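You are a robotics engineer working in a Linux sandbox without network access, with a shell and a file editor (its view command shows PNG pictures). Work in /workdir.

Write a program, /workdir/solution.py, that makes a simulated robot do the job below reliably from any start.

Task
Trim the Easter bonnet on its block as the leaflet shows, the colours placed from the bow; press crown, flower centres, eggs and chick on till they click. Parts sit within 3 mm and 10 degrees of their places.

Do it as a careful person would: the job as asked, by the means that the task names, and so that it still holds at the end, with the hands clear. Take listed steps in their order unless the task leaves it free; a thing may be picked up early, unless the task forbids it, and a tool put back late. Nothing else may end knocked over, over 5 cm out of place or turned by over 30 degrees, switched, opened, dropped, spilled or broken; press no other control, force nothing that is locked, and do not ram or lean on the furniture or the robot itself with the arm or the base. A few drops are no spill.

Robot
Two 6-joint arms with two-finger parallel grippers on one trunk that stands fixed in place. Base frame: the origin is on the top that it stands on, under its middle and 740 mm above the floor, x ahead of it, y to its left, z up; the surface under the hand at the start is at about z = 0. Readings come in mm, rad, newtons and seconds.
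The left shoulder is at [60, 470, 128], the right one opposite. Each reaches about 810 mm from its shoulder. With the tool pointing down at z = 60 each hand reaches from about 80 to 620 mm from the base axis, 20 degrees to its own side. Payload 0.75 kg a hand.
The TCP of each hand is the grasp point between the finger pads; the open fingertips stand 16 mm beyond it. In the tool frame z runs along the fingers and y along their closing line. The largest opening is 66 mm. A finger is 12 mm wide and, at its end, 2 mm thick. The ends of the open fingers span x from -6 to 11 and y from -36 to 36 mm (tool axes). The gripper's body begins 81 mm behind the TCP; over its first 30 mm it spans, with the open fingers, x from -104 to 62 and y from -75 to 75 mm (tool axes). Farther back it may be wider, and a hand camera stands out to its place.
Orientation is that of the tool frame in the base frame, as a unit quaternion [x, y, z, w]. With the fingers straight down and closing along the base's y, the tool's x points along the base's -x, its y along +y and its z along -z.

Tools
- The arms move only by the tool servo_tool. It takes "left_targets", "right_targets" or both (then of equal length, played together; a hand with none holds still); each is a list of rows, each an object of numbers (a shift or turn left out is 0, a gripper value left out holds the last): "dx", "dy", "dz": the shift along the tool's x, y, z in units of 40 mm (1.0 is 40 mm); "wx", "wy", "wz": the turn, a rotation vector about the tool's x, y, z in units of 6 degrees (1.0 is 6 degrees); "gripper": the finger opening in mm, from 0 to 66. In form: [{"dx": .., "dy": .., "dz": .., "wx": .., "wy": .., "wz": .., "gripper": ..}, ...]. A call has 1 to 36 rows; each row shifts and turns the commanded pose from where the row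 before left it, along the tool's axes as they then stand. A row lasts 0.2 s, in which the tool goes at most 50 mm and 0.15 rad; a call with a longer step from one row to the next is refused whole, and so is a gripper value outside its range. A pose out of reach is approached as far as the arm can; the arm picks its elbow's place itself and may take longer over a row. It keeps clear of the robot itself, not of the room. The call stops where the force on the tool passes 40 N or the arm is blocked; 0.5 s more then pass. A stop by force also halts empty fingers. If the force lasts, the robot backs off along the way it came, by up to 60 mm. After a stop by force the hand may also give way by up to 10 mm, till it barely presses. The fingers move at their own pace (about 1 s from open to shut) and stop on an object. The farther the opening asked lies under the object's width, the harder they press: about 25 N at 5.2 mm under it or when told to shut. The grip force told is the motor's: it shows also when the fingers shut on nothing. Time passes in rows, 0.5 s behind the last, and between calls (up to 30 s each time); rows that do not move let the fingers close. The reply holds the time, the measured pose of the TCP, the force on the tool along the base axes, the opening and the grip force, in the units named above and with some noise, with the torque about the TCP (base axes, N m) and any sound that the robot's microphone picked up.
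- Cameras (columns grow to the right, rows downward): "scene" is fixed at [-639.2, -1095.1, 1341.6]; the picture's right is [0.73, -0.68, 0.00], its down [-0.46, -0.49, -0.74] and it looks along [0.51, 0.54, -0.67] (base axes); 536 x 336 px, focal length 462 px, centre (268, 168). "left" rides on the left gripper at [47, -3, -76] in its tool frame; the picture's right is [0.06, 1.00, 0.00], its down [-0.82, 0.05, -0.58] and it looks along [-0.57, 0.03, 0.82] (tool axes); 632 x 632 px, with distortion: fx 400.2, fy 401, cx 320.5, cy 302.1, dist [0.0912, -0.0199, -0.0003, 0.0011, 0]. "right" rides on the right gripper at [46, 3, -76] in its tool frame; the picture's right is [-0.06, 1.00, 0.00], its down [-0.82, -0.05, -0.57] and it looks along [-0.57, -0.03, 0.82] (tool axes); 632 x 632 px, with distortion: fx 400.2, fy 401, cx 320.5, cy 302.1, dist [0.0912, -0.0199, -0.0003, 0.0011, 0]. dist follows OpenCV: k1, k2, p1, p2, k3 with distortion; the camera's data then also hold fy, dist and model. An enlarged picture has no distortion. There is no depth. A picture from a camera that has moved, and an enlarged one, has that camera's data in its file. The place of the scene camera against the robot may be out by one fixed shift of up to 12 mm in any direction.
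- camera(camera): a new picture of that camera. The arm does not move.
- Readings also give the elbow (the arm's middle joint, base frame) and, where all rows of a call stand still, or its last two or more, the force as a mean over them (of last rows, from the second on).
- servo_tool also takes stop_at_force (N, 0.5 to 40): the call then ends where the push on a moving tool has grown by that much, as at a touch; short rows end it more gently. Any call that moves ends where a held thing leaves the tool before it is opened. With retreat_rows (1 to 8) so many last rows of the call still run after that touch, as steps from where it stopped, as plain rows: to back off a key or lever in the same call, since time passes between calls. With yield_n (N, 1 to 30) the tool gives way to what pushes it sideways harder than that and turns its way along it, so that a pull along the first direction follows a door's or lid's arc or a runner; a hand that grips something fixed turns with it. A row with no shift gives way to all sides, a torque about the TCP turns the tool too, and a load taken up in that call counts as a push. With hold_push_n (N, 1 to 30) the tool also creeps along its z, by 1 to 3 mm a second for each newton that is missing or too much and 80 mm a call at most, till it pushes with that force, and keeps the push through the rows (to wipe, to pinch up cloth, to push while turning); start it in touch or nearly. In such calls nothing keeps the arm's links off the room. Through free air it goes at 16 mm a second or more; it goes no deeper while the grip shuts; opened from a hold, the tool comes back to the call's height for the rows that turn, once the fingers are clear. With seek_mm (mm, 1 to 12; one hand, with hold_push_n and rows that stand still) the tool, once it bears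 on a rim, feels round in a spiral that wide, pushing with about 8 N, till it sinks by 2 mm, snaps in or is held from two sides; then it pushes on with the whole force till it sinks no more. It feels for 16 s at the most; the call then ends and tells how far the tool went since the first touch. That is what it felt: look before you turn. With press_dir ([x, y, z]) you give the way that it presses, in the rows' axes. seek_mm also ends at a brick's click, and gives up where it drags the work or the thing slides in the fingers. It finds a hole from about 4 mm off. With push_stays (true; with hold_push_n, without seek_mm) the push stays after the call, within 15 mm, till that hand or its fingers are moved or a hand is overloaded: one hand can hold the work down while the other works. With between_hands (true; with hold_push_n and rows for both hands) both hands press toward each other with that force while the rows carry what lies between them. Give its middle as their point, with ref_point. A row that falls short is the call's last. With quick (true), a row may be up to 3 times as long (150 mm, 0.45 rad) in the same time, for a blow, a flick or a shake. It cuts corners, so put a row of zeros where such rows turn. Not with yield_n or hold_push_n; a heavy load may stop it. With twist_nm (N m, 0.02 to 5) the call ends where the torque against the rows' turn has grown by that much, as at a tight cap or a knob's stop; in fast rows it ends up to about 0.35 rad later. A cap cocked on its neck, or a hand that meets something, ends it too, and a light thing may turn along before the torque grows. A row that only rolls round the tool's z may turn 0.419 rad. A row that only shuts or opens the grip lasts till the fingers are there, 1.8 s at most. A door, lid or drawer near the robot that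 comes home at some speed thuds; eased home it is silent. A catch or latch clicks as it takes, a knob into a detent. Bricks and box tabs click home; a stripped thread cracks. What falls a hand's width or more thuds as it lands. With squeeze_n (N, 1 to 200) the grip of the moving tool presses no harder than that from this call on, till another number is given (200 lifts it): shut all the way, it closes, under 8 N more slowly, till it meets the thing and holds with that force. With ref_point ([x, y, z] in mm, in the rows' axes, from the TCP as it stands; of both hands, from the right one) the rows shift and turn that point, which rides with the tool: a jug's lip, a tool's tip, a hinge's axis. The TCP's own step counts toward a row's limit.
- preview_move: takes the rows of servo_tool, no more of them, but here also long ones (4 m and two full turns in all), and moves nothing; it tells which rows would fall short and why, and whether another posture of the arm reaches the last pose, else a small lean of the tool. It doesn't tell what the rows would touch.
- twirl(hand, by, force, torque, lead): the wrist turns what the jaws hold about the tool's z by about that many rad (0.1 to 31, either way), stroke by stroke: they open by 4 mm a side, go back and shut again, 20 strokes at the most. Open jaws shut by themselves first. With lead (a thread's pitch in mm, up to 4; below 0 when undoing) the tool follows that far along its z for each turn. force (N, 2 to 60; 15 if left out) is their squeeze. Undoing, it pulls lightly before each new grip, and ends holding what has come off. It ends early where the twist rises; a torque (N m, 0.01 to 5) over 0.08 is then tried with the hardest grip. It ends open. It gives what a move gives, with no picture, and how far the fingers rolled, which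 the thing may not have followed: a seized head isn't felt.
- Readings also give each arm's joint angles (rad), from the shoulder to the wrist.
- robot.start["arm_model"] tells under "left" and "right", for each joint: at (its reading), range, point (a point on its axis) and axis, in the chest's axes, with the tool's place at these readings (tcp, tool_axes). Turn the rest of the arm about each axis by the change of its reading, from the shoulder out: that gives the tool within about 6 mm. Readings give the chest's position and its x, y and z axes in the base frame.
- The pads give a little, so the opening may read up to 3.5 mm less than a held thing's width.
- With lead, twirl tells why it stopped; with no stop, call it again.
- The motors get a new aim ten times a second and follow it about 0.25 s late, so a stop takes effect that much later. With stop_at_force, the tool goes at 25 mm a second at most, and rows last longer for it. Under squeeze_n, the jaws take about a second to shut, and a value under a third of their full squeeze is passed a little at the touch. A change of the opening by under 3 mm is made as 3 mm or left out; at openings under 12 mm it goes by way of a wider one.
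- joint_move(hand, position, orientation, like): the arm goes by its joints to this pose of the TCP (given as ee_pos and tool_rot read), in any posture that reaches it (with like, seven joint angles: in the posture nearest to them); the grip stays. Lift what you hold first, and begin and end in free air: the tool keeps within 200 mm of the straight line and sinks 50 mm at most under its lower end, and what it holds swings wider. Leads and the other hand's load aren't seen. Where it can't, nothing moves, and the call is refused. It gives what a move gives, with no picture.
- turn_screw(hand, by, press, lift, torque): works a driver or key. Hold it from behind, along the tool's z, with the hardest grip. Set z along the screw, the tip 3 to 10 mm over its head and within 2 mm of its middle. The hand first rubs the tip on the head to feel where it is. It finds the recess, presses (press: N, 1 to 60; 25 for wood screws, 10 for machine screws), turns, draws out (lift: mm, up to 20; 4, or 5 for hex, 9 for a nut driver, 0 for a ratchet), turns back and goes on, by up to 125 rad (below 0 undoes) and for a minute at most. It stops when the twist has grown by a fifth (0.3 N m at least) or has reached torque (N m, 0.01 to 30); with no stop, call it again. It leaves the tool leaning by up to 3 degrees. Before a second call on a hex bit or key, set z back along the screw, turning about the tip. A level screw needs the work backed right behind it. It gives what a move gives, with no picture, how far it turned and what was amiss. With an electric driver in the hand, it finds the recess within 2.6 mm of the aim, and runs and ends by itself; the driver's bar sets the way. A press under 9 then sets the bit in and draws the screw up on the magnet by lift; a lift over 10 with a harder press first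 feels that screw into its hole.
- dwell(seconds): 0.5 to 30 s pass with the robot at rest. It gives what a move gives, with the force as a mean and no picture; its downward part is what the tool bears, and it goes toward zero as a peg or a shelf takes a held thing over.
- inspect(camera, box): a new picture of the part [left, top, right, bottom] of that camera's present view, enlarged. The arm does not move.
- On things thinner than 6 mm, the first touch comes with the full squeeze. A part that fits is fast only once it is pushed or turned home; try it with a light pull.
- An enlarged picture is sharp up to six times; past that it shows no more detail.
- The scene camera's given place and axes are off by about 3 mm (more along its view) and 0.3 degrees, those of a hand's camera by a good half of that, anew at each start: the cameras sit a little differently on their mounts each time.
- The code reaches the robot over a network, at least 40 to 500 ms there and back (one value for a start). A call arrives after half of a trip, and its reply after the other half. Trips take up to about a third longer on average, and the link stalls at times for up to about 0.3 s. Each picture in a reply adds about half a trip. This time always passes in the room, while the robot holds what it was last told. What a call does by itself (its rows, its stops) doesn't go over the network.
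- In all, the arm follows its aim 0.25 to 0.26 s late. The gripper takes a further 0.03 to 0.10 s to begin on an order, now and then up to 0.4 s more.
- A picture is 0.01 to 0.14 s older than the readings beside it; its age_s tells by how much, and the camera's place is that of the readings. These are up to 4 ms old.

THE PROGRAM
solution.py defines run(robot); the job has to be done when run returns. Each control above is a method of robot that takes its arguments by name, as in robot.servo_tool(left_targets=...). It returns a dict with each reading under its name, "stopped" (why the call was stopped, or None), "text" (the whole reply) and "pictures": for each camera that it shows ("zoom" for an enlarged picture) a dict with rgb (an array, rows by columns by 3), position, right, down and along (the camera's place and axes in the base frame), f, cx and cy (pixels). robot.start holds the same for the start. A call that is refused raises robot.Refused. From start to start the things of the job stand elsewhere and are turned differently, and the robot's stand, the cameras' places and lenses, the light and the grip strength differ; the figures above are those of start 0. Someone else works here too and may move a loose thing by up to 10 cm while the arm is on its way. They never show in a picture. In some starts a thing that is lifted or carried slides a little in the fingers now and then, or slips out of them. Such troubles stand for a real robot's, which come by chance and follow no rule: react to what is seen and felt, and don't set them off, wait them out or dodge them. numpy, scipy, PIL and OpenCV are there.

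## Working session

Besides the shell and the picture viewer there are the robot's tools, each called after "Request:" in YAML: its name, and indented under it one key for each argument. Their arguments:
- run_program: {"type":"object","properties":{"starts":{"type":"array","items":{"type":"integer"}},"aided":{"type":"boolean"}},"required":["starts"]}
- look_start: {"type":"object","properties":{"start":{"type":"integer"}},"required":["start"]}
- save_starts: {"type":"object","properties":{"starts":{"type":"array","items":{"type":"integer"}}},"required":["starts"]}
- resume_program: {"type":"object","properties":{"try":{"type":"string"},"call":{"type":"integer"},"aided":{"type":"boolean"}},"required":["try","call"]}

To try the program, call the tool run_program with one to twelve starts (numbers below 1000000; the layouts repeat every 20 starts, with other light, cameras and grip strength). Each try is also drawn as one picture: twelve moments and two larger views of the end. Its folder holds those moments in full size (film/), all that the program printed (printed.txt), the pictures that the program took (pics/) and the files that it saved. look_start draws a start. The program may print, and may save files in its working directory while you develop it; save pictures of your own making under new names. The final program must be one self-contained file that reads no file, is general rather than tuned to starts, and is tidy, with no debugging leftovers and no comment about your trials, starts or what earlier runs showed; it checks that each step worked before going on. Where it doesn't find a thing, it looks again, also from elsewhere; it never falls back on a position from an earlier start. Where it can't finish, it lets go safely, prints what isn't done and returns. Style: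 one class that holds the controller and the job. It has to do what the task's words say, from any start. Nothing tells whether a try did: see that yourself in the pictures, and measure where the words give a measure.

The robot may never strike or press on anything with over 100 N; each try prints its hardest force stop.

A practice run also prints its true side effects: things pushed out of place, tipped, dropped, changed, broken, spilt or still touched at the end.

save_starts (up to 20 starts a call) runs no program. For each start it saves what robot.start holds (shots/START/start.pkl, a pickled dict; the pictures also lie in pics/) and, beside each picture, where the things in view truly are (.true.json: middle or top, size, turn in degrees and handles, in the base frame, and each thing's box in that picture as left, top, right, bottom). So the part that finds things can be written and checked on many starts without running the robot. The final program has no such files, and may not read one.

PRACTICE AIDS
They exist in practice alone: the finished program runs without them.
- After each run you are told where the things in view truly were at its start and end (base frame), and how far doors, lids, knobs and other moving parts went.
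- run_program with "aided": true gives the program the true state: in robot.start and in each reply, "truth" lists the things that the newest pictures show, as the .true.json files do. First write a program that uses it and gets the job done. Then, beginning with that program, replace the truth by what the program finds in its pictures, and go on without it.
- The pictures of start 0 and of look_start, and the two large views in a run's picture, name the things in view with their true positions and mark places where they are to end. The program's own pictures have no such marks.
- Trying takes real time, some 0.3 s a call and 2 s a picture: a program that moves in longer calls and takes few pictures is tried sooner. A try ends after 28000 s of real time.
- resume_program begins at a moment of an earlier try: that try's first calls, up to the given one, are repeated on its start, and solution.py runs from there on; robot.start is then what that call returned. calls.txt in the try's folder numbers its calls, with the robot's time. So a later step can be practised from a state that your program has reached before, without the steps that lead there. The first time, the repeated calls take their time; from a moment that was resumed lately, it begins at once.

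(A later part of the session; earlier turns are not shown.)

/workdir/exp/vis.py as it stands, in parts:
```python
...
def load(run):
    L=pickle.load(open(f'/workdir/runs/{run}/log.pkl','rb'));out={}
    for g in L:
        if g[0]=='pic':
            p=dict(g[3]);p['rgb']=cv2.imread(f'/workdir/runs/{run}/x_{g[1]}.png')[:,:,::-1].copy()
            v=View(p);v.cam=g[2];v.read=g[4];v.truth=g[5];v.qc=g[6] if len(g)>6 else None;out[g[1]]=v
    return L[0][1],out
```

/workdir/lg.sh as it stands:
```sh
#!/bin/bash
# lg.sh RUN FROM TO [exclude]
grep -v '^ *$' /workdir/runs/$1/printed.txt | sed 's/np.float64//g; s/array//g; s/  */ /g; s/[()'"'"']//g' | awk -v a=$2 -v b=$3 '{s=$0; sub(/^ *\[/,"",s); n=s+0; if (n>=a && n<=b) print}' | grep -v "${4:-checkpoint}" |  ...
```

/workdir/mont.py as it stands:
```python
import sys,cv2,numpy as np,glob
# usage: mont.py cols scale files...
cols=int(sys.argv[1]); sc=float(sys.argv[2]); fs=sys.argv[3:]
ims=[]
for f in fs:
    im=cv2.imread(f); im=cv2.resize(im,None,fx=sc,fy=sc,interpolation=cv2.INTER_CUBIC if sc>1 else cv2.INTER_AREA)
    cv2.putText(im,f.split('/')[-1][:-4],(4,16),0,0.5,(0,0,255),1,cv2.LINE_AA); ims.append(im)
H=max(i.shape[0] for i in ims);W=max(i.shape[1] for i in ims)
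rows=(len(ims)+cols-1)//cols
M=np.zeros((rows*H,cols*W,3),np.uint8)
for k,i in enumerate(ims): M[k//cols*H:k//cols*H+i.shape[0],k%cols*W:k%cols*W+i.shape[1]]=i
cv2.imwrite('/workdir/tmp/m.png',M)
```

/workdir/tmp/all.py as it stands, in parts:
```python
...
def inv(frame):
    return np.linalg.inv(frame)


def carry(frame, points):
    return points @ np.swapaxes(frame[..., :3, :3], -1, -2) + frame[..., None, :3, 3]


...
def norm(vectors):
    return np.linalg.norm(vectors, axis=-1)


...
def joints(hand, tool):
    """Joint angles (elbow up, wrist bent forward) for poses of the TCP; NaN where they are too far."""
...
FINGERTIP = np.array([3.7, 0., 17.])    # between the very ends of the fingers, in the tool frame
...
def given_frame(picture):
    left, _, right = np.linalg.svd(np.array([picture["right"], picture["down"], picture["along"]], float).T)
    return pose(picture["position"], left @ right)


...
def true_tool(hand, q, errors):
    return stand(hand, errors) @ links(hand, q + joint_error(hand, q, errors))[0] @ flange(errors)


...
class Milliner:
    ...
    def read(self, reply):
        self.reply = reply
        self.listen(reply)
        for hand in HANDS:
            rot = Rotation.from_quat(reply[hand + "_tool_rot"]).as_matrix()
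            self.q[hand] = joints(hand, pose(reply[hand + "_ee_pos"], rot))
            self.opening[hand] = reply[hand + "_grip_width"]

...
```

```bash
cd /workdir && W=190 ./lg.sh 050_start0 226 437 "checkpoint\|settled"
```

```text
[227 543s r] refit leaf 0.94 0.99 [ 0.82 -0.47 0.19 -0.46 0.06 0.03] 1.0 0
[231 550s r] refit leaf 0.9 1.0 [ 0.05 -0.15 0.43 -0.05 -0.22 -0.04] 0.99 0
[234 555s r] refit leaf 0.88 1.0 [-0.12 0.04 -0.08 -0.03 -0.03 0.02] 0.97 0
[240 568s r] gripped leaf 0.55 52.1 2.0 [0.65 0.45 0.66]
[242 570s r] searched
[242 570s r] hold 0.69 0.98 [-1.38 0.07 3.46 0.18 -3.32 -0.28] 48.1
[242 570s r] route 408 388
 [243] TEXT [stopped in row 23 right hand: the held thing left the tool; the commanded pose is now the measured one] []
[243 578s r] MISHAP stopped in row 23 right hand: the held thing left the tool; the commanded pose is now the measured one leaf, green [302.95 -47.13 127.98] @ play:1133 < follow:1151 < trav
[248 589s r] sweep leaf, green leaf, 0.87, [317., -65., 49.], 0
[253 606s r] inspect leaf, green 0.81 0.98 0.79 [317.27 -64.99 47.82] 1 41.44
[253 606s r] in_place leaf [-12.24 -32.29 -1.39 0.79 -0.51 6.66]
[253 606s r] move leaf, green, 200 leaf, green 3.35 right True 0.58 0.23 [317.27 -64.99 47.82] 1.12
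[255 615s r] refit leaf 0.94 0.97 [ 0.03 -1.02 1.79 -0.4 0.36 0.18] 1.0 1
[260 625s r] refit leaf 0.9 0.97 [ 0.32 -0.1 0.12 -0.27 0.1 -0. ] 1.0 0
[264 630s r] refit leaf 0.88 0.97 [-0.06 0.05 0.06 0. 0.04 -0. ] 0.96 0
 [266] TEXT [stopped in row 6 right hand: the held thing left the tool; the commanded pose is now the measured one] []
[266 636s r] gripped leaf 0.07 43.8 0.1 [1.54 1.01 5.7 ]
[268 638s r] searched
[268 638s r] hold 0.15 0.93 [18.71 4.7 -4.54 -0.12 41.29 -2.64] 5.7
[268 638s r] MISHAP the part isnt in the fingers as it was leaf, green [319.15 -60.33 112.29] @ check_hold:1473 < pick:1705 < fetch:1877 < trim:1927
[273 648s r] sweep leaf, green leaf, 0.89, [334., -62., 48.], 0
[278 664s r] inspect leaf, green 0.86 0.98 0.84 [333.87 -61.59 48.44] 1 42.06
[278 664s r] in_place leaf [ 4.43 -28.98 -0.77 -0.12 -1.14 6.33]
[278 664s r] move leaf, green, 200 leaf, green 2.9 right True 0.55 0.23 [333.87 -61.59 48.44] 1.12
[281 682s r] refit leaf 0.94 0.98 [ 0.78 -0.08 1.46 0.08 1. 0.33] 1.0 0
[286 692s r] refit leaf 0.91 0.97 [ 0.23 0.07 0.06 -0.12 0.16 -0.07] 1.0 0
[290 698s r] refit leaf 0.88 0.98 [ 0.07 -0.05 -0.29 -0.03 0.04 0.01] 0.97 0
 [292] TEXT [stopped in row 5 right hand: the held thing left the tool; the commanded pose is now the measured one] []
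[292 703s r] gripped leaf -0.1 41.6 0.0 [1.01 0.99 3.87]
[294 705s r] searched
[294 705s r] hold 0.23 0.89 [ 4.39 10.41 -1.9 -0.77 44.2 3.18] 0.0
[294 705s r] MISHAP the part isnt in the fingers as it was leaf, green [333.62 -58.18 110.81] @ check_hold:1473 < pick:1705 < fetch:1877 < trim:1927
[299 715s r] sweep leaf, green leaf, 0.88, [338., -45., 49.], 1
[304 732s r] inspect leaf, green 0.87 0.98 0.85 [337.94 -45.52 48.45] 1 42.21
[304 732s r] in_place leaf [ 8.43 -12.86 -0.76 0.33 -0.52 13.39]
[304 732s r] move leaf, green, 200 leaf, green 2.99 right True 0.68 0.23 [337.94 -45.52 48.45] 0.73
[306 739s r] refit leaf 0.87 0.98 [-0.96 -0.28 1.16 -0.39 -0.16 0.21] 1.0 1
[311 749s r] refit leaf 0.84 0.98 [-0.2 -0.25 0.15 -0.11 0.2 0.01] 1.0 0
[316 755s r] refit leaf 0.81 0.98 [-0.05 0.3 -0.26 0.02 0.05 0. ] 0.97 0
 [317] TEXT [stopped in row 4 right hand: the held thing left the tool; the commanded pose is now the measured one] []
[317 758s r] gripped leaf -0.08 43.5 0.0 [0.98 1.33 4.48]
[319 760s r] searched
[319 760s r] hold 0.21 0.79 [ 21.32 -9.89 -10.52 -0.91 78. 6.28] 2.9
[319 760s r] MISHAP the part isnt in the fingers as it was leaf, green [343.57 -44.17 109.75] @ check_hold:1473 < pick:1705 < fetch:1877 < trim:1927
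[324 772s r] sweep leaf, green leaf, 0.86, [339., -29., 49.], 1
[330 802s r] inspect leaf, green 0.79 0.97 0.77 [339.52 -29.02 49.06] 0 42.91
[330 802s r] in_place leaf [10.01 3.6 -0.15 -0.03 -0.49 25.62]
[330 802s r] move leaf, green, 200 leaf, green 3.19 right True 0.29 0.23 [339.52 -29.02 49.06] 0.46
[334 821s r] refit leaf 0.91 0.97 [ 0.2 -0.15 0.99 -0.19 0.53 0.58] 1.0 0
[339 831s r] refit leaf 0.89 0.97 [ 0.5 0.24 0.02 -0.03 0.05 -0.01] 1.0 0
[344 837s r] refit leaf 0.88 0.97 [ 0.03 0.14 -0.21 -0.01 0.01 0.02] 0.97 0
 [345] TEXT [stopped in row 4 right hand: the held thing left the tool; the commanded pose is now the measured one] []
[345 840s r] gripped leaf -1.01 40.8 0.5 [ 0.7 -0.65 4.54]
[347 843s r] searched
[347 843s r] hold 0.19 0.67 [13.13 10.12 -6.28 1.64 69.17 -0.14] 0.0
[347 843s r] MISHAP the part isnt in the fingers as it was leaf, green [339.35 -27.25 112.43] @ check_hold:1473 < pick:1705 < fetch:1877 < trim:1927
[352 853s r] sweep leaf, green leaf, 0.88, [338., -14., 49.], 0 leaf, 0.82, [258., -89., 49.], 1
[357 872s r] inspect leaf, green 0.83 0.98 0.81 [337.85 -13.45 48.36] 1 41.99
[357 872s r] in_place leaf [ 8.33 19.25 -0.86 0.85 -0.02 -24.58]
[357 872s r] move leaf, green, 200 leaf, green 3.51 right True 0.99 0.23 [337.85 -13.45 48.36] 1.08
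[359 876s r] refit leaf 0.89 0.97 [-1.08 -0.74 1.41 -0.66 -0.22 0.38] 1.0 1
[363 884s r] refit leaf 0.84 0.97 [ 0.14 -0.13 0.02 -0.33 0.16 -0.09] 1.0 0
[369 892s r] refit leaf 0.81 0.98 [-0.16 0.16 0.04 0.13 0.1 0. ] 0.98 0
 [372] TEXT [stopped in row 6 right hand: the held thing left the tool; the commanded pose is now the measured one] []
[372 900s r] gripped leaf -0.67 31.4 0.0 [1.42 2.1 5.95]
[379 917s r] inspect leaf, green 0.84 0.97 0.82 [330.35 5.26 48.77] 1 42.45
[379 917s r] in_place leaf [ 0.86 37.93 -0.44 0.6 -0.46 -13.03]
[379 917s r] move leaf, green, 200 leaf, green 4.55 right True 0.54 0.23 [330.35 5.26 48.77] 0.95
[381 924s r] refit leaf 0.92 0.97 [ 0.91 0.32 1.12 -0.7 0.56 0.15] 1.0 0
[387 936s r] refit leaf 0.86 0.97 [ 0.18 -0.15 0.05 -0.22 0.02 0.05] 1.0 0
[393 943s r] refit leaf 0.86 0.98 [0.01 0.27 0.19 0.02 0.15 0. ] 1.0 0
[394 950s r] gripped leaf 1.13 0.0 20.1 [1.94 2.05 8.43]
[401 970s r] inspect leaf, green 0.83 0.97 0.81 [326.69 13.72 48.49] 1 42.05
[401 970s r] in_place leaf [-2.87 46.44 -0.72 1.06 0.16 -5.67]
[401 970s r] move leaf, green, 200 leaf, green 4.82 left True 12.0 0.23 [326.69 13.72 48.49] 1.31
[404 985s l] refit leaf 0.87 0.98 [ 0.14 0.07 1.21 -1.17 -0.34 0.29] 1.0 0
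[408 992s l] refit leaf 0.83 0.97 [-0.04 -0.41 0.38 -0.15 0.03 0.03] 1.0 0
[413 998s l] refit leaf 0.78 0.97 [-0.09 0.07 -0.37 0.03 -0.02 -0.01] 1.0 0
[414 1001s l] gripped leaf -0.51 54.5 1.7 [ 1.49 -1.61 -0.13]
[416 1004s l] hold 0.73 0.96 [-2.65 0.02 2.51 0.48 -1.78 -0.08] 54.5
[418 1011s l] hold 0.82 0.97 [ 0.21 0.1 1.46 -0.52 -0.31 0.04] 54.3
[418 1011s l] bonnet 0.84 66.0 [-1.5 1.05 -0.29 -0.14 -0.05 -0.77] 39.69
[421 1015s l] hold 0.86 0.97 [-0.13 0.04 0.82 0. -0.39 -0.05] 54.5
[421 1015s l] bonnet 0.82 119.0 [ 0.05 0.23 -0.11 -0.34 0.01 -0.31] 39.58
[433 1041s l] hold 0.77 0.98 [-0.4 -0.28 -0.55 1.83 -2.12 -0. ] 54.3
[433 1041s l] entered [-1.28 -1.07 2.36 -2.81 -1.17 -0.6 ] [3.9, -6.2, 3.0]
 [434] TEXT [stopped in row 8 left hand: the held thing left the tool; the commanded pose is now the measured one] []
[434 1044s l] MISHAP stopped in row 8 left hand: the held thing left the tool; the commanded pose is now the measured one leaf, green [327.57 -34. 72.44] @ play:1133 < shift:1159 < sink:1163
[436 1052s l] searched
[436 1052s l] hold 0.15 0.94 [ -8.91 -0.03 0.54 4.05 -33.22 2.54] 47.9
```

```bash
cd /workdir && ls runs/050_start0 | grep "d_2[3-9]\|d_3[6-9]" | tr '\n' ' '; python mont.py 3 0.7 runs/050_start0/d_234.jpg runs/050_start0/d_237.jpg runs/050_start0/d_242.jpg runs/050_start0/d_264.jpg runs/050_start0/d_268.jpg runs/050_start0/d_393.jpg 2>&1 | tail -1; sed -n 228,270p runs/050_start0/calls.txt | cut -c1-200
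```

```text
d_231.jpg d_234.jpg d_242.jpg d_248.jpg d_250.jpg d_253.jpg d_255.jpg d_260.jpg d_264.jpg d_268.jpg d_273.jpg d_275.jpg d_278.jpg d_281.jpg d_286.jpg d_290.jpg d_294.jpg d_299.jpg d_363.jpg d_369.jpg d_376.jpg d_379.jpg d_381.jpg d_387.jpg d_393.jpg d_398.jpg 
228 545.6 s servo_tool
229 547.4 s servo_tool
230 550.0 s servo_tool
231 550.3 s camera
232 553.0 s servo_tool
233 554.6 s servo_tool
234 554.8 s camera
235 557.5 s servo_tool
236 559.6 s servo_tool
237 561.6 s servo_tool
238 563.6 s servo_tool
239 565.6 s servo_tool
240 567.7 s servo_tool
241 570.2 s servo_tool
242 570.5 s camera
243 578.5 s servo_tool
244 580.8 s servo_tool
245 582.8 s servo_tool
246 585.2 s servo_tool
247 589.4 s servo_tool
248 589.6 s camera
249 594.6 s servo_tool
250 594.9 s camera
251 603.5 s servo_tool
252 606.5 s servo_tool
253 606.9 s camera
254 615.0 s servo_tool
255 615.4 s camera
256 618.0 s servo_tool
257 619.8 s servo_tool
258 622.5 s servo_tool
259 625.1 s servo_tool
260 625.3 s camera
261 627.9 s servo_tool
262 628.8 s servo_tool
263 630.4 s servo_tool
264 630.6 s camera
265 633.2 s servo_tool
266 635.6 s servo_tool
267 638.0 s servo_tool
268 638.3 s camera
269 641.1 s servo_tool
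270 643.1 s servo_tool
```

```bash
cd /workdir && python mont.py 3 0.75 runs/050_start0/d_234.jpg runs/050_start0/d_242.jpg runs/050_start0/d_260.jpg runs/050_start0/d_264.jpg runs/050_start0/d_268.jpg runs/050_start0/d_393.jpg 2>&1 | tail -1
```

```text
(no output)
```

View /workdir/tmp/m.png

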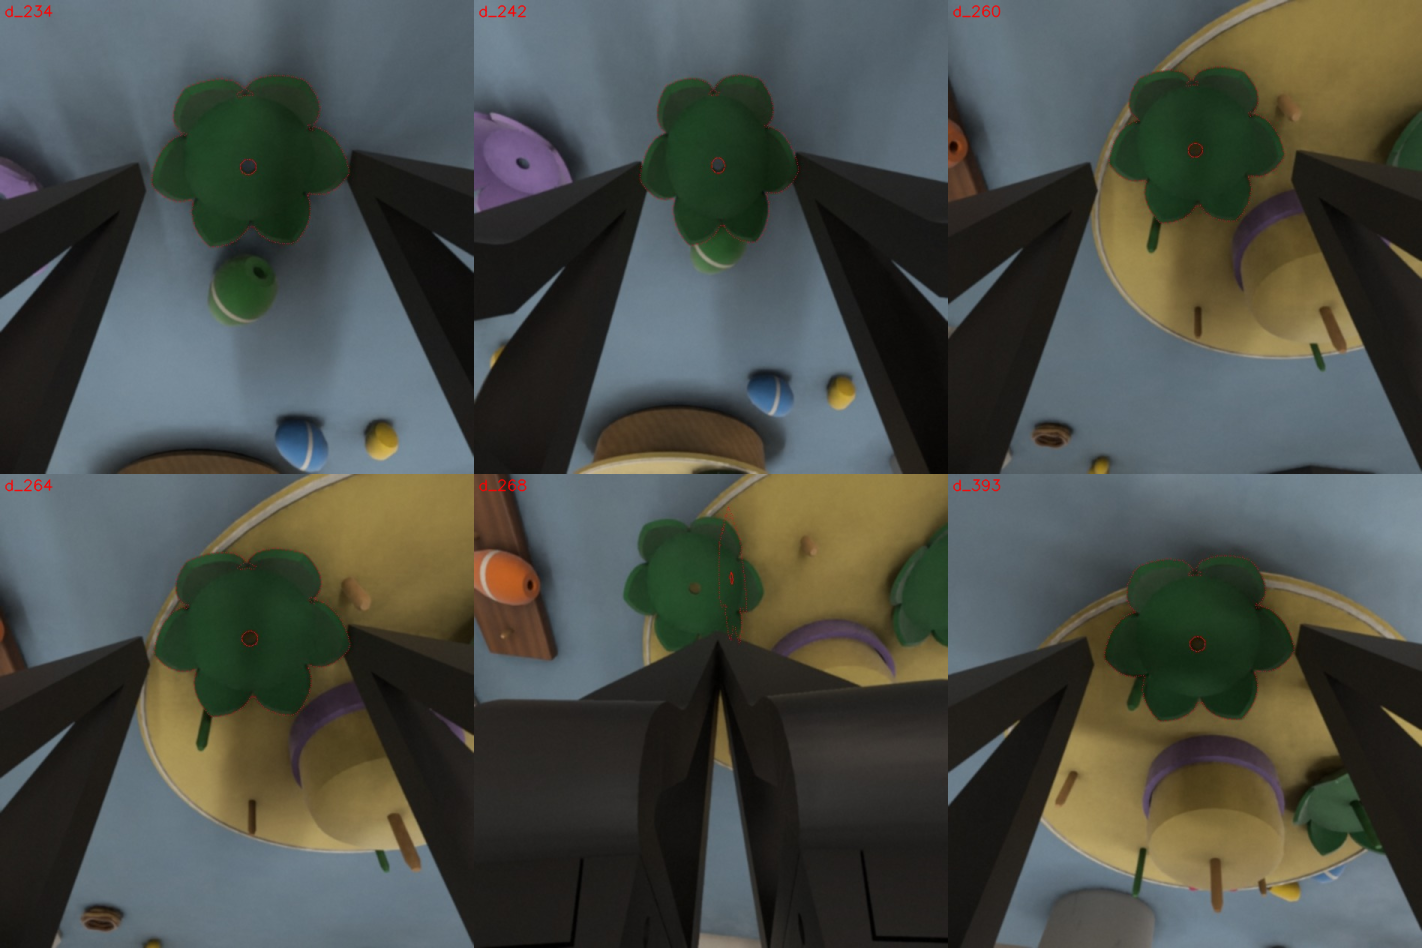

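```bash
cd /workdir && cat tmp/crop.py | head -30; cat > tmp/t1.py <<'EOF'
import sys,pickle,glob
exec(open('tmp/all.py').read());exec(open('devjob.py').read())
run='runs/050_start0'
ck=pickle.load(open(sorted(glob.glob(run+'/ck_*.pkl'))[0],'rb'))
for n in (227,231,234,242,255,260,264,268,281,286,290,294,381,387,393,404,408,413,416):
    d=pickle.load(open(f'{run}/v_{n}.pkl','rb'));h=d['hand']
    q=joints(h,given_frame(d['pic'])@inv(ck['given_mounts'][h]))
    t=true_tool(h,q,ck['errors'][h])
    leaf=[x for x in d['truth'] if 'lea' in x['name']]
    print(n,h,carry(t,FINGERTIP[None])[0],q,d['opening'][h],[(np.round(x['centre'],1),x['tilt']) for x in leaf if np.linalg.norm(np.array(x['centre'][:2])-t[:2,3])<25])
EOF
cat src/*.py > tmp/all.py; python tmp/t1.py
```

```text
__name__='x';exec(open('/workdir/tmp/lay.py').read())
def loadv(run,n,m=None):
    d=pickle.load(open(f'/workdir/runs/{run}/v_{n}.pkl','rb'))
    if m is None:
        cks=sorted(glob.glob(f'/workdir/runs/{run}/ck_*.pkl'),key=lambda f:int(f.split('_')[-1][:-4]))
        m=Dev.__new__(Dev);m.__dict__.update(pickle.load(open(cks[0],'rb')));m.robot=SimpleNamespace(n=0,time=0)
    m.hand,m.opening,m.things,m.held=d['hand'],d['opening'],d['things'],d['held']
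    p=dict(d['pic'],rgb=cv2.imdecode(d['png'],1));v=m.place_view(m.view_of(m.hand,p));v.n=n;v.truth=d['truth'];v.raw=p['rgb']
    return m,v
def crop(v,pt,mm=28,out=256,img=None):
    u=project(v,np.array(pt)[None])[0];r=mm*v.focal[0]/norm(pt-v.frame[:3,3]);s=out/(2*r)
    M=np.array([[s,0,out/2-s*u[0]],[0,s,out/2-s*u[1]]])
    return cv2.warpAffine(v.raw[:,:,::-1].copy() if img is None else img,M,(out,out),flags=cv2.INTER_CUBIC if img is None else cv2.INTER_NEAREST)
def grid(ims,cols,f='/workdir/tmp/m.png'):
    while len(ims)%cols: ims.append(np.zeros_like(ims[0]))
    cv2.imwrite(f,np.vstack([np.hstack(ims[k:k+cols]) for k in range(0,len(ims),cols)]))
def txt(im,t): cv2.putText(im,str(t),(3,13),0,0.42,(0,0,255),1,cv2.LINE_AA);return im
227 right [ 216.2  -329.34   54.39] [ 0.78 -0.34  2.46 -0.06  1.06 -0.76] 66.0 [(array([ 204., -331.,    6.]), 0)]
231 right [ 215.94 -329.84   18.2 ] [ 0.77 -0.25  2.54 -0.06  0.89 -0.77] 66.0 [(array([ 204., -331.,    6.]), 0)]
234 right [ 216.6  -329.67    5.41] [ 0.78 -0.21  2.56 -0.06  0.83 -0.77] 66.0 [(array([ 204., -331.,    6.]), 0)]
242 right [ 217.47 -330.56   35.31] [ 0.77 -0.3   2.51 -0.06  0.96 -0.77] 48.1 [(array([ 206., -332.,   35.]), 1)]
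255 right [319.35 -63.87 106.55] [ 1.04  0.44  1.29 -0.07  1.42 -0.66] 63.6 [(array([307., -68.,  49.]), 0)]
260 right [318.58 -66.17  63.12] [ 1.03  0.46  1.41 -0.06  1.27 -0.66] 63.6 [(array([307., -68.,  49.]), 0)]
264 right [319.45 -65.52  50.15] [ 1.03  0.47  1.44 -0.07  1.22 -0.66] 63.6 [(array([307., -68.,  49.]), 0)]
268 right [321.36 -62.78  95.47] [ 1.03  0.42  1.37 -0.07  1.31 -0.66] 5.7 [(array([323., -64.,  49.]), 0)]
281 right [337.8  -58.04 110.22] [ 1.01  0.47  1.24 -0.06  1.43 -1.73] 64.3 [(array([323., -64.,  49.]), 0)]
286 right [336.45 -61.12  63.6 ] [ 1.01  0.49  1.36 -0.06  1.28 -1.73] 64.3 [(array([323., -64.,  49.]), 0)]
290 right [336.99 -60.84  49.41] [ 1.01  0.5   1.39 -0.06  1.24 -1.73] 64.3 [(array([323., -64.,  49.]), 0)]
294 right [339.44 -57.21  94.59] [ 1.01  0.45  1.33 -0.06  1.32 -1.73] 0.0 [(array([327., -48.,  49.]), 0)]
381 right [331.9    8.56 107.44] [ 1.08  0.71  0.84 -0.05  1.61 -2.36] 66.0 [(array([320.,   3.,  49.]), 0)]
387 right [332.21   6.37  63.11] [ 1.08  0.71  0.99 -0.06  1.45 -2.37] 66.0 [(array([320.,   3.,  49.]), 0)]
393 right [332.97   8.04  52.36] [ 1.08  0.7   1.04 -0.06  1.39 -2.37] 66.0 [(array([320.,   3.,  49.]), 0)]
404 left [328.07  11.71  95.3 ] [-0.98  0.53  1.21 -0.17  1.3   0.61] 66.0 [(array([316.,  11.,  49.]), 0)]
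408 left [326.83  12.24  61.76] [-0.99  0.54  1.3  -0.17  1.18  0.61] 66.0 [(array([316.,  11.,  49.]), 0)]
413 left [326.75  12.51  46.61] [-0.99  0.55  1.34 -0.17  1.13  0.62] 66.0 [(array([316.,  11.,  49.]), 0)]
416 left [329.9   10.38  76.15] [-0.98  0.53  1.28 -0.16  1.2   0.61] 54.5 [(array([319.,   9.,  77.]), 0)]
```

```bash
cd /workdir && for s in 2 3 8 12; do echo == $s; grep "DONE\|MISHAP\|TEXT\|END" runs/050_start$s/printed.txt | grep -v snap | sed "s/  */ /g; s/[()',]//g; s/DONE//; s/the commanded pose is now the measured one//" | cut -c1-170; done
```

```text
== 2
[85 231s l]  brim straw None
[123 311s l]  crown straw None
[156 378s l]  band lilac None
[197 466s r]  leaf green 80
[247 593s l] MISHAP the part isnt in the fingers as it was leaf green [387.32 95.96 75.75] @ check_hold:1473 < slip_on:1792 < deliver:1891 < trim:1923
[298 721s l]  leaf green 200
[397 969s l]  leaf green 320
[469 1128s r]  large pink 80
[533 1269s l]  large lilac 200
[565 1333s l]  large purple 320
[604 1416s r]  small purple 80
 [642] TEXT [stopped in row 21 left hand: the held thing left the tool; ] []
[642 1509s l] MISHAP stopped in row 21 left hand: the held thing left the tool;  small white [348.74 111.2 122.83] @ play:1133 < follow:1151 < travel:1251 < slip_on:1781 
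[726 1707s l]  small white 200
[760 1785s r]  small pink 320
[825 1960s r]  centre gold 80
[895 2145s l]  centre gold 200
[1024 2478s l] MISHAP the part isnt in the fingers as it was centre gold [281.97 106.23 123.95] @ check_hold:1473 < pick:1705 < fetch:1877 < trim:1927
 [1066] TEXT [stopped in row 5 left hand: the force on the tool passed its limit at 40 N the readings are from after the stop; ] [stops so far]
[1066 2594s l] MISHAP stopped in row 5 left hand: the force on the tool passed its limit at 40 N the readings are from after the stop;  centre gold [157.97 35.45 46.61] @
 [1078] TEXT [stopped in row 8 left hand: the force on the tool passed its limit at 43 N the readings are from after the stop; ] [stops so far]
[1078 2622s l] MISHAP stopped in row 8 left hand: the force on the tool passed its limit at 43 N the readings are from after the stop;  centre gold [155.01 41.62 46.5 ] @
 [1090] TEXT [stopped in row 8 left hand: the force on the tool passed its limit at 43 N the readings are from after the stop; ] [stops so far]
[1090 2648s l] MISHAP stopped in row 8 left hand: the force on the tool passed its limit at 43 N the readings are from after the stop;  centre gold [153.6 40.59 45.91] @ 
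 [1102] TEXT [stopped in row 9 left hand: the force on the tool passed its limit at 41 N the readings are from after the stop; ] [stops so far]
[1102 2673s l] MISHAP stopped in row 9 left hand: the force on the tool passed its limit at 41 N the readings are from after the stop;  centre gold [154.01 39.06 45.94] @
 [1112] TEXT [stopped in row 8 left hand: the force on the tool passed its limit at 44 N the readings are from after the stop; ] [stops so far]
[1112 2694s l] MISHAP stopped in row 8 left hand: the force on the tool passed its limit at 44 N the readings are from after the stop;  centre gold [154.68 39.4 45.77] @ 
 END undone 6 mishaps 8 1123 calls 2718 s sim 3225 s real 214 s cpu
== 3
[69 207s l] MISHAP the part isnt in the fingers as it was brim straw [331.23 142.52 114.39] @ check_hold:1473 < slip_on:1783 < deliver:1891 < trim:1923
[112 288s l]  brim straw None
[150 364s l]  crown straw None
[183 427s l]  band lilac None
[215 478s l]  leaf green 80
[251 535s l]  leaf green 200
[303 633s l]  leaf green 320
[342 704s r]  large pink 80
 [358] TEXT [stopped in row 5 right hand: the held thing left the tool; ] []
[358 734s r] MISHAP stopped in row 5 right hand: the held thing left the tool;  large lilac [ 343.51 -137.67 61.92] @ play:1133 < follow:1151 < travel:1251 < put:1734 < d
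 [379] TEXT [stopped in row 2 right hand: the held thing left the tool; ] []
 [398] TEXT [stopped in row 1 right hand: the held thing left the tool; ] []
 [429] TEXT [stopped in row 4 left hand: the held thing left the tool; ] []
[429 894s l] MISHAP stopped in row 4 left hand: the held thing left the tool;  large lilac [ 385.52 -116.76 44.06] @ play:1133 < follow:1151 < rise:1197 < pick:1704 < fet
 END undone 13 mishaps 3 704 calls 1777 s sim 1651 s real 187 s cpu
== 8
[84 241s l]  brim straw None
[120 309s l]  crown straw None
[150 365s l]  band lilac None
[185 430s l]  leaf green 80
[248 568s l]  leaf green 200
[286 638s l]  leaf green 320
[322 706s l]  large pink 80
[378 820s l]  large lilac 200
[414 886s l]  large purple 320
 [429] TEXT [stopped in row 7 left hand: the held thing left the tool; ] []
[429 915s l] MISHAP stopped in row 7 left hand: the held thing left the tool;  small purple [402.02 -87.05 61.21] @ play:1133 < follow:1151 < rise:1197 < pick:1704 < fetc
 END undone 11 mishaps 1 815 calls 1874 s sim 1728 s real 146 s cpu
== 12
[96 276s l]  brim straw None
[132 356s l]  crown straw None
[162 424s l]  band lilac None
[196 499s l]  leaf green 80
[256 652s l]  leaf green 200
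[295 740s r]  leaf green 320
[329 812s r]  large pink 80
[380 930s l]  large lilac 200
[411 992s l]  large purple 320
[452 1087s r]  small purple 80
 [455] TEXT ["left hand out of reach approached as far as the arm can: row 4 row 4: the arm would meet the robots body; short by 4.0 mm and 0.0 rad"] []
 [457] TEXT ["left hand out of reach approached as far as the arm can: row 2 row 2: the arm would meet the robots body; short by 5.0 mm and 0.017 rad" the left forearm le
 [458] TEXT ["left hand out of reach approached as far as the arm can: row 5 row 5: the arm would meet the robots body; short by 3.0 mm and 0.0 rad"] []
 [459] TEXT ["left hand out of reach approached as far as the arm can: row 1 row 1: the arm would meet the robots body; short by 17.0 mm and 0.0 rad"] []
 [462] TEXT ["left hand out of reach approached as far as the arm can: row 1 row 1: the arm would meet the robots body; short by 16.0 mm and 0.0 rad"] []
 [464] TEXT ["left hand out of reach approached as far as the arm can: row 1 row 1: the arm would meet the robots body; short by 17.0 mm and 0.0 rad"] []
 [468] TEXT [left hand out of reach approached as far as the arm can: row 2 row 2: the arm is stretched; short by 32.0 mm and 0.017 rad] []
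 [469] TEXT [left hand out of reach approached as far as the arm can: row 1 row 1: the arm is stretched; short by 21.0 mm and 0.017 rad] []
[469 1126s l] MISHAP the way is out of reach None [ -8.87 -98.98 136.92] @ follow:1141 < travel:1251 < use:1256 < look_at:1355 < inspect:1382 < locate:1427 < fetch:1865 <
 [471] TEXT [left hand out of reach approached as far as the arm can: row 1 row 1: the arm is stretched; short by 9.0 mm and 0.035 rad] []
 [472] TEXT ["left hand out of reach approached as far as the arm can: row 2 row 2: the arm would meet the robots body; short by 11.0 mm and 0.017 rad"] []
 [473] TEXT [right hand out of reach approached as far as the arm can: row 32 row 32: the arm would meet the other arm; short by 4.0 mm and 0.017 rad] []
 [474] TEXT [right hand out of reach approached as far as the arm can: row 1 row 1: the arm would meet the other arm; short by 15.0 mm and 0.017 rad] []
 [476] TEXT [stopped in row 21 right hand: the force on the tool passed its limit at 55 N the readings are from after the stop hand on the other arm; ] [stops so far]
[476 1146s r] MISHAP stopped in row 21 right hand: the force on the tool passed its limit at 55 N the readings are from after the stop hand on the other arm;  None [ 69.3
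 [478] TEXT [stopped in row 5 right hand: the force on the tool passed its limit at 58 N the readings are from after the stop hand on the other arm; ] [stops so far]
[478 1151s r] MISHAP stopped in row 5 right hand: the force on the tool passed its limit at 58 N the readings are from after the stop hand on the other arm;  None [ 64.52
 [480] TEXT [right hand out of reach approached as far as the arm can: row 1 row 1: the arm would meet the other arm; short by 8.0 mm and 0.017 rad] [stops so far]
 [482] TEXT [right hand out of reach approached as far as the arm can: row 35 row 35: the arm would meet the other arm; short by 3.0 mm and 0.07 rad] [stops so far]
 [483] TEXT [right hand out of reach approached as far as the arm can: row 1 row 1: the arm would meet the other arm; short by 3.0 mm and 0.07 rad] [stops so far]
 [485] TEXT [right hand out of reach approached as far as the arm can: row 20 row 20: joint 5 at its end 1 is at the shoulder; short by 9.0 mm and 0.052 rad] [stops so fa
 [486] TEXT [right hand out of reach approached as far as the arm can: row 1 row 1: joint 5 at its end 1 is at the shoulder; short by 8.0 mm and 0.035 rad] [stops so far]
 [487] TEXT [left hand out of reach approached as far as the arm can: row 1 row 1: the arm is stretched; short by 30.0 mm and 0.035 rad] [stops so far]
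 [490] TEXT ["left hand out of reach approached as far as the arm can: row 3 row 3: the arm would meet the robots body; short by 1.0 mm and 0.07 rad"] [stops so far]
 [491] TEXT ["left hand out of reach approached as far as the arm can: row 11 row 11: the arm would meet the robots body; short by 11.0 mm and 0.017 rad" the left forearm
 [492] TEXT ["left hand out of reach approached as far as the arm can: row 2 row 2: the arm would meet the robots body; short by 3.0 mm and 0.0 rad" the left forearm lean
 [493] TEXT ["left hand out of reach approached as far as the arm can: row 1 row 1: the arm would meet the robots body; short by 28.0 mm and 0.0 rad"] [stops so far]
 [495] TEXT ["left hand out of reach approached as far as the arm can: row 1 row 1: the arm would meet the robots body; short by 29.0 mm and 0.0 rad"] [stops so far]
 [497] TEXT ["left hand out of reach approached as far as the arm can: row 1 row 1: the arm would meet the robots body; short by 28.0 mm and 0.0 rad"] [stops so far]
 [498] TEXT ["left hand out of reach approached as far as the arm can: row 1 row 1: the arm would meet the robots body; short by 29.0 mm and 0.0 rad"] [stops so far]
 [501] TEXT ["left hand out of reach approached as far as the arm can: row 5 row 5: the arm would meet the robots body; short by 3.0 mm and 0.0 rad"] [stops so far]
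 [502] TEXT ["left hand out of reach approached as far as the arm can: row 2 row 2: the arm would meet the robots body; short by 18.0 mm and 0.087 rad" the left forearm l
 [503] TEXT ["left hand out of reach approached as far as the arm can: row 1 row 1: the arm would meet the robots body; short by 23.0 mm and 0.087 rad"] [stops so far]
 [504] TEXT ["left hand out of reach approached as far as the arm can: row 1 row 1: the arm would meet the robots body; short by 26.0 mm and 0.017 rad"] [stops so far]
 [505] TEXT ["left hand out of reach approached as far as the arm can: row 1 row 1: the arm would meet the robots body; short by 13.0 mm and 0.017 rad"] [stops so far]
 [506] TEXT [right hand out of reach approached as far as the arm can: row 3 row 3: joint 5 at its end 1 is at the shoulder; short by 44.0 mm and 0.017 rad] [stops so far
 [508] TEXT [right hand out of reach approached as far as the arm can: row 1 row 1: joint 5 at its end 1 is at the shoulder; short by 40.0 mm and 0.035 rad] [stops so far
[511 1220s r] MISHAP the way is out of reach None [ -40.66 -505.28 253.02] @ follow:1141 < travel:1251 < look_at:1356 < sweep:1415 < locate:1431 < fetch:1865 < trim:1927
 [512] TEXT [right hand out of reach approached as far as the arm can: row 10 row 10: joint 1 at its end 1 is at the shoulder; short by 3.0 mm and 0.0 rad] [stops so far]
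[512 1224s r] MISHAP the way is out of reach None [-385.02 -450.14 410.21] @ follow:1141 < travel:1251 < look_at:1356 < sweep:1415 < locate:1431 < fetch:1865 < trim:1927
[512 1224s r] MISHAP the way is out of reach None [-385.02 -450.14 410.21] @ follow:1141 < rise:1197 < recover:1909 < trim:1921
[512 1224s r] MISHAP the way is out of reach None [-385.02 -450.14 410.21] @ follow:1141 < rise:1197 < recover:1909 < trim:1921
[512 1224s r] MISHAP the way is out of reach None [-385.02 -450.14 410.21] @ follow:1141 < rise:1197 < recover:1909 < trim:1921
 END undone 10 mishaps 8 513 calls 1224 s sim 1455 s real 94 s cpu
```

```bash
cd /workdir && W=180 ./lg.sh 050_start12 452 476 "checkpoint\|TEXT"; python - <<'EOF'
import json,glob
for f in sorted(glob.glob('/workdir/shots/12/*.true.json')+glob.glob('/workdir/shots/12/pics/*.true.json'))[:1]: print(f)
EOF
grep THING runs/050_start12/printed.txt | cut -c1-80
```

```text
[452 1087s r] bonnet 0.96 67.0 [ 0.06 -0.72 0.04 -0.3 -0.1 -1.77] 40.93
[452 1087s r] seat small 0.89 0.81
[452 1087s r] in_place small [ 0.24 -0.45 0.58 -0.92 0.28 -0.53]
[452 1087s r] DONE small, purple, 80
[452 1087s r] in_place small [-372.18 -212.58 -47.68 -0.06 0.84 -29.06]
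[452 1087s r] move small, white, 200 small, white 5.0 left True 0.52 0.01 [ -19.53 -102.01 11.03] 0.85
[453 1095s l] route 18054 792
[456 1105s l] refit small 0.96 0.99 [-0.93 1.02 -1.34 -0.14 -0.91 4.09] 0.99 0
[465 1117s l] settled 6 [ -7.61 0.57 -32.26]
[466 1117s l] refit small 0.95 0.99 [-0.27 -0.36 -0.16 0.19 -0.12 0.23] 0.99 0
[468 1124s l] not down 43.86
[469 1126s l] route 20580 777
[469 1126s l] MISHAP the way is out of reach None [ -8.87 -98.98 136.92] @ follow:1141 < travel:1251 < use:1256 < look_at:1355 < inspect:1382 < locate:1427 < fetch:1865 < trim:1927
[470 1129s l] route 25275 773
[476 1146s r] MISHAP stopped in row 21 right hand: the force on the tool passed its limit at 55 N the readings are from after the stop hand on the other arm; the commanded pose is 
/workdir/shots/12/pics/000_left.true.json
THING ('egg', 'lime') [401.1  -3.9  11.7] 103 1
THING ('egg', 'orange') [ 389.  -158.9   11.9] 85 1
THING ('brim', 'straw') [251.6 286.2  13.5] 0 2
THING ('leaf', 'green') [129.8 -43.    6. ] 0 2
THING ('block', 'wood') [290.   92.3  34.5] 1 2
THING ('crown', 'straw') [256.8 450.7  25.8] 0 2
THING ('large', 'purple') [145.5  96.1   8.5] 0 2
THING ('chick', 'gold') [356.1 465.2  12. ] 98 1
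THING ('large', 'pink') [268.  -42.1   9.3] 1 2
THING ('leaf', 'green') [ 211.7 -274.9    5.8] 1 2
THING ('leaf', 'green') [ 198.8 -137.1    5.7] 0 2
THING ('nest', 'brown') [414.  371.3   5.8] 1 2
THING ('egg', 'blue') [ 157.3 -114.6   11.6] 98 1
THING ('centre', 'gold') [482.5  57.1   7.1] 93 1
THING ('centre', 'gold') [ 292.5 -281.1    7.5] 89 1
THING ('band', 'lilac') [429.5 194.8   6.5] 0 2
THING ('small', 'purple') [ 414.7 -341.4    7.3] 1 2
THING ('small', 'white') [ -19.5 -102.    11. ] 1 2
THING ('small', 'pink') [ 431.2 -243.6    9.9] 1 2
THING ('centre', 'gold') [ 480.6 -279.7    7.6] 96 1
THING ('large', 'lilac') [  36.7 -262.8   10.2] 0 2
```

```bash
cd /workdir && W=180 ./lg.sh 050_start8 415 560 "checkpoint\|settled"
```

```text
[416 892s l] refit small 0.88 0.89 [-0.12 -0.24 0.54 0.09 -0.48 0.59] 0.99 0
[423 906s l] refit small 0.53 0.85 [ 0.19 0.13 0.08 0.06 0.05 -0.12] 0.99 0
[427 911s l] refit small 0.52 0.82 [ 0.01 -0.17 0.05 0.01 -0.01 -0.1 ] 0.99 0
[428 912s l] gripped small 2.45 31.8 24.8 [ 1.18 -0.88 3.56]
 [429] TEXT [stopped in row 7 left hand: the held thing left the tool; the commanded pose is now the measured one] []
[429 915s l] MISHAP stopped in row 7 left hand: the held thing left the tool; the commanded pose is now the measured one small, purple [402.02 -87.05 61.21] @ play:1133 < follow:11
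[434 924s l] sweep small, purple small, 0.61, [413., -88., 10.], 62
[439 945s l] inspect small, purple 0.53 0.9 0.47 [413.05 -87.5 9.11] 69 -3.7
[439 945s l] in_place small [ 101.96 -268.55 -43.35 -19.85 65.51 -3.64]
[439 945s l] plan [ inf 17.54]
[439 945s l] move small, purple, 80 small, purple 17.54 right False 37.39 0.0 [413.05 -87.5 9.11] 68.57
[443 964s r] refit small 0.52 0.9 [ 0.2 2.64 0.74 -0.59 -0.48 -0.54] 0.97 68
[449 975s r] refit small 0.46 0.89 [ 0.05 -0.46 0.79 0.48 -0.44 0.25] 0.98 68
[453 980s r] refit small 0.18 0.88 [ 2.1 -10.34 -1.08 -0.25 -0.08 0.71] 0.84 68
[453 980s r] not down -1.13
[454 983s r] route 338 317
[459 999s r] inspect small, purple 0.43 0.86 0.35 [412.05 -96.81 9.61] 61 -2.26
[459 999s r] in_place small [ 101.37 -274.24 -43.91 -2.32 61.1 -26.33]
[459 999s r] plan [ inf 15.39]
[459 999s r] move small, purple, 80 small, purple 15.39 right False 36.55 0.0 [412.05 -96.81 9.61] 60.62
[461 1008s r] refit small 0.36 0.86 [-0.26 0.15 0.17 0.93 0.53 -0.45] 0.93 61
[466 1017s r] refit small 0.37 0.83 [-0.24 0.26 1.39 0.25 -0.52 -2.43] 0.95 61
[470 1022s r] refit small 0.38 0.81 [ 0.21 0.11 0.52 0.54 0.56 -0.56] 0.99 62
[471 1024s r] gripped small 0.97 31.8 24.4 [ 0.58 -0.09 1.14]
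[473 1026s r] searched
[473 1026s r] hold 0.47 0.87 [-0.78 -0.03 -1.7 -0.38 10.81 -2.52] 31.8
[473 1026s r] plan [ inf 11.02]
[476 1038s r] hold 0.39 0.85 [ 0.12 -0.08 -0.56 -0.17 1.85 -0.29] 31.8
[481 1046s r] put 0.56 [ 3.43 0.74 0.76 0.84 -0.82 0.18]
[484 1051s r] in_place small [ -84.81 -237.56 -49.35 0.03 0.27 17.51]
[484 1051s r] move small, purple, 80 small, purple 1.95 left True 0.0 0.27 [218.63 -58.55 8.5 ] 0.0
[488 1070s l] refit small 0.93 0.85 [-1.89 -1.01 -0.49 -0.11 0.02 0.23] 0.99 0
[494 1082s l] refit small 0.92 0.86 [-0.15 0.13 0.09 0.07 0.09 -0.02] 0.99 0
[499 1087s l] refit small 0.87 0.87 [-0.06 0.07 0.14 0.15 0.25 -0. ] 0.98 0
[500 1089s l] gripped small 0.69 0.0 15.2 [ 1.83 -3.82 4.52]
[506 1104s l] inspect small, purple 0.87 0.86 0.75 [221.87 -77.73 8.26] 0 -0.25
[506 1104s l] in_place small [ -81.56 -256.75 -49.6 -0. 0.26 16.7 ]
[506 1104s l] move small, purple, 80 small, purple 2.07 left True 0.02 0.27 [221.87 -77.73 8.26] 0.04
[509 1114s l] refit small 0.94 0.85 [ 0.23 -0.45 -0.35 0.09 0.2 0.22] 0.99 0
[517 1131s l] refit small 0.94 0.88 [ 0.05 0.28 0.26 0.03 -0.16 0.08] 0.99 0
[520 1136s l] not down 4.71
[526 1153s l] inspect small, purple 0.89 0.87 0.77 [222.02 -78.09 8.13] 0 -0.43
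[526 1153s l] in_place small [ -81.48 -257.1 -49.72 0.1 0.68 16.59]
[526 1153s l] move small, purple, 80 small, purple 2.2 left True 12.01 0.27 [222.02 -78.09 8.13] 0.42
[528 1157s l] refit small 0.91 0.84 [ 0.03 0.28 -0.26 -0.09 -0.46 0.44] 0.99 0
[537 1176s l] refit small 0.89 0.89 [-0.02 0.22 0.18 0.16 0.07 0.05] 0.99 0
[541 1181s l] refit small 0.84 0.91 [-0.11 -0.21 -0.06 -0.06 -0.08 -0.06] 0.99 0
[542 1183s l] gripped small -0.46 0.0 14.6 [ 1.11 -2.14 5.08]
[549 1202s l] inspect small, purple 0.86 0.87 0.75 [236.41 -81.24 8.17] 0 -0.39
[549 1202s l] in_place small [ -67.08 -260.21 -49.68 0.4 0.53 14.42]
[549 1202s l] move small, purple, 80 small, purple 2.4 left True 12.0 0.27 [236.41 -81.24 8.17] 0.45
[551 1212s l] refit small 0.91 0.85 [-0.11 -0.04 -0.45 -0.29 -0.23 0.81] 0.99 0
[556 1221s l] refit small 0.87 0.89 [-0. 0.15 0.31 0.17 -0.14 0.21] 0.99 0
[560 1226s l] refit small 0.9 0.89 [-0.07 -0.2 -0.49 -0.19 -0.04 -0.09] 0.99 0
```

```bash
cd /workdir && W=150 ./lg.sh 050_start3 343 560 "checkpoint\|settled\|in_place\|route"
```

```text
[344 712s r] refit large 0.95 1.0 [-0.18 -0.43 -0.13 -0.7 0.19 -0.16] 0.99 0
[350 723s r] refit large 0.91 1.0 [0.09 0.03 0.03 0.13 0.03 0. ] 1.0 0
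[354 727s r] refit large 0.88 1.0 [ 0.13 -0.06 -0.02 -0.15 0.07 0.16] 1.0 0
[355 729s r] gripped large -0.81 49.6 33.1 [-0.13 0.5 -0.81]
[357 731s r] hold 0.89 0.99 [ 1.29 0.04 -0.17 0.58 0.14 -0.05] 49.6
[357 731s r] plan [ inf 8.61]
 [358] TEXT [stopped in row 5 right hand: the held thing left the tool; the commanded pose is now the measured one] []
[358 734s r] MISHAP stopped in row 5 right hand: the held thing left the tool; the commanded pose is now the measured one large, lilac [ 343.51 -137.6
[363 743s r] sweep large, lilac large, 0.92, [ 358., -138., 7.], 179
[368 758s r] inspect large, lilac 0.86 0.99 0.85 [ 357.54 -137.95 5.73] 180 -1.89
[368 758s r] plan [ inf inf 46.36 47.14 46.54]
[368 758s r] move large, lilac, 200 large, lilac 46.36 right False 23.0 116.93 [ 357.54 -137.95 5.73] 179.6
[370 762s r] refit large 0.77 0.99 [-0.01 0.2 0.39 0.06 -0.47 0.86] 0.97 180
[375 771s r] refit large 0.57 0.99 [-0.3 -0.31 -0.23 0.34 0.14 -0.32] 1.0 180
[378 775s r] refit large 0.5 0.99 [-0.21 0.32 0.4 -0.38 -0.39 -0.02] 1.0 180
 [379] TEXT [stopped in row 2 right hand: the held thing left the tool; the commanded pose is now the measured one] []
[379 777s r] gripped large -0.49 0.0 26.1 [ 4.71 2.14 14.12]
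[386 795s r] inspect large, lilac 0.96 0.99 0.95 [ 369.6 -125.96 5.76] 180 -1.76
[386 795s r] plan [ inf inf 47.74 46.83 48. ]
[386 795s r] move large, lilac, 200 large, lilac 46.83 right False 46.0 85.69 [ 369.6 -125.96 5.76] 179.84
[388 803s r] refit large 0.93 0.99 [-0.07 -0.34 0.21 0.3 0.32 0.26] 0.99 179
[393 812s r] refit large 0.89 0.99 [ 0.2 -0.06 -0.1 0.11 -0.09 0.22] 0.99 179
[397 816s r] refit large 0.89 0.99 [-0.13 -0.12 -0.26 -0.03 -0.61 -0.05] 1.0 180
 [398] TEXT [stopped in row 1 right hand: the held thing left the tool; the commanded pose is now the measured one] []
[398 818s r] gripped large -0.76 0.0 25.1 [ 2.39 3.5 10.52]
[405 841s r] inspect large, lilac 0.97 0.99 0.96 [ 387.93 -121.74 5.57] 180 -2.09
[405 841s r] plan [ inf inf 48.69 48.22 48.3 ]
[405 841s r] move large, lilac, 200 large, lilac 48.22 left False 41.0 116.87 [ 387.93 -121.74 5.57] 179.5
[408 857s l] refit large 0.47 0.99 [-0.08 -1.21 1.34 0.71 0.28 0.01] 0.9 179
[416 873s l] refit large 0.49 0.99 [ 0.07 1.31 0.35 -1.38 -0.04 -0.03] 1.0 180
[423 886s l] refit large 0.59 0.98 [-0.16 0.86 1.35 -2.82 -0.3 0.04] 1.0 177
[427 890s l] refit large 0.59 0.99 [-0.03 -0.19 -0.23 0.26 0.11 -0.11] 1.0 177
[428 892s l] gripped large 1.69 48.2 31.9 [-1.19 -1.69 2.08]
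 [429] TEXT [stopped in row 4 left hand: the held thing left the tool; the commanded pose is now the measured one] []
[429 894s l] MISHAP stopped in row 4 left hand: the held thing left the tool; the commanded pose is now the measured one large, lilac [ 385.52 -116.76
[434 906s l] sweep large, lilac large, 0.91, [ 386., -122., 6.], 179
[439 924s l] inspect large, lilac 0.83 0.99 0.82 [ 386.72 -121.85 6.32] 178 -2.17
[439 924s l] plan [ inf inf 43.48 46.82 44.69]
[439 924s l] move large, lilac, 200 large, lilac 43.48 right False 51.01 84.81 [ 386.72 -121.85 6.32] 177.64
[442 941s r] refit large 0.72 0.98 [-0.93 3.94 -0.02 -1. -0.66 0.12] 0.43 176
[449 955s r] refit large 0.3 0.99 [-0.48 -1.01 1.07 0.73 0.41 2.27] 1.0 177
[453 959s r] refit large 0.26 0.98 [ 0.35 -2.22 0.31 0.06 0.78 0.49] 1.0 178
[454 961s r] gripped large -0.8 0.0 25.7 [ 1.65 5.02 10.41]
[461 983s r] inspect large, lilac 0.82 0.98 0.79 [ 391.46 -132.72 6.45] 179 -1.43
[461 983s r] plan [ inf inf 46.3 46.64 49.15]
[461 983s r] move large, lilac, 200 large, lilac 46.3 right False 23.0 116.58 [ 391.46 -132.72 6.45] 179.02
[461 983s r] nudge -23.66 [ 391.46 -132.72 6.45] right [24.46 91.28 0. ] 0.0
[475 1032s r] inspect large, lilac 0.24 0.71 0.13 [ 390.11 -122.22 22.71] 147 2.65
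[477 1037s r] sweep large, lilac large, 0.92, [ 392., -133., 6.], 179
[482 1051s r] inspect large, lilac 0.91 0.99 0.9 [ 391.7 -132.55 5.49] 179 -2.46
[482 1051s r] plan [ inf inf 46.34 46.93 46.38]
[482 1051s r] move large, lilac, 200 large, lilac 46.34 right False 23.0 116.49 [ 391.7 -132.55 5.49] 178.87
[482 1051s r] nudge -23.65 [ 391.7 -132.55 5.49] right [24.46 91.28 0. ] 0.0
[497 1106s r] inspect large, lilac 0.1 0.54 0.06 [ 398.33 -114.03 1.38] 174 -8.63
[499 1110s r] sweep large, lilac large, 0.93, [ 391., -132., 6.], 180
[504 1124s r] inspect large, lilac 0.88 0.99 0.87 [ 391.62 -132.65 6.09] 180 -1.39
[504 1124s r] plan [ inf inf 41.74 44.09 44.51]
[504 1124s r] move large, lilac, 200 large, lilac 41.74 right False 51.0 85.72 [ 391.62 -132.65 6.09] 179.93
[504 1124s r] nudge -23.64 [ 391.62 -132.65 6.09] right [24.46 91.28 0. ] 0.0
[517 1170s r] inspect large, lilac 0.42 0.97 0.39 [ 393.21 -131.75 7.69] 173 -2.71
[517 1170s r] plan [ inf inf 41.87 41.92 42.96]
[517 1170s r] move large, lilac, 200 large, lilac 41.87 right False 51.03 82.99 [ 393.21 -131.75 7.69] 173.11
[517 1170s r] nudge -23.61 [ 393.21 -131.75 7.69] right [-81.84 47.25 0. ] 0.0
[531 1224s r] inspect large, lilac 0.15 0.69 0.1 [ 376.66 -125.77 16.22] 145 -4.42
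[533 1228s r] sweep large, lilac large, 0.8, [ 392., -132., 5.], 178
[537 1240s r] inspect large, lilac 0.87 0.99 0.86 [ 391.53 -132.41 6.26] 179 -1.68
[537 1240s r] plan [ inf inf 48.84 49.12 49.11]
[537 1240s r] move large, lilac, 200 large, lilac 48.84 right False 12.0 116.47 [ 391.53 -132.41 6.26] 178.83
[537 1240s r] nudge -23.63 [ 391.53 -132.41 6.26] right [24.46 91.28 0. ] 0.0
[553 1294s r] inspect large, lilac 0.17 0.81 0.14 [ 394.65 -118.52 10.93] 145 -8.19
[555 1298s r] sweep large, lilac large, 0.93, [ 392., -130., 6.], 179
[559 1309s r] inspect large, lilac 0.87 0.99 0.86 [ 392.4 -129.86 5.76] 180 -1.88
[559 1309s r] plan [ inf inf 46.07 46.27 47.45]
[559 1309s r] move large, lilac, 200 large, lilac 46.07 right False 23.0 116.9 [ 392.4 -129.86 5.76] 179.55
[559 1309s r] nudge -23.59 [ 392.4 -129.86 5.76] right [ 47.25 -81.84 0. ] 0.0
```

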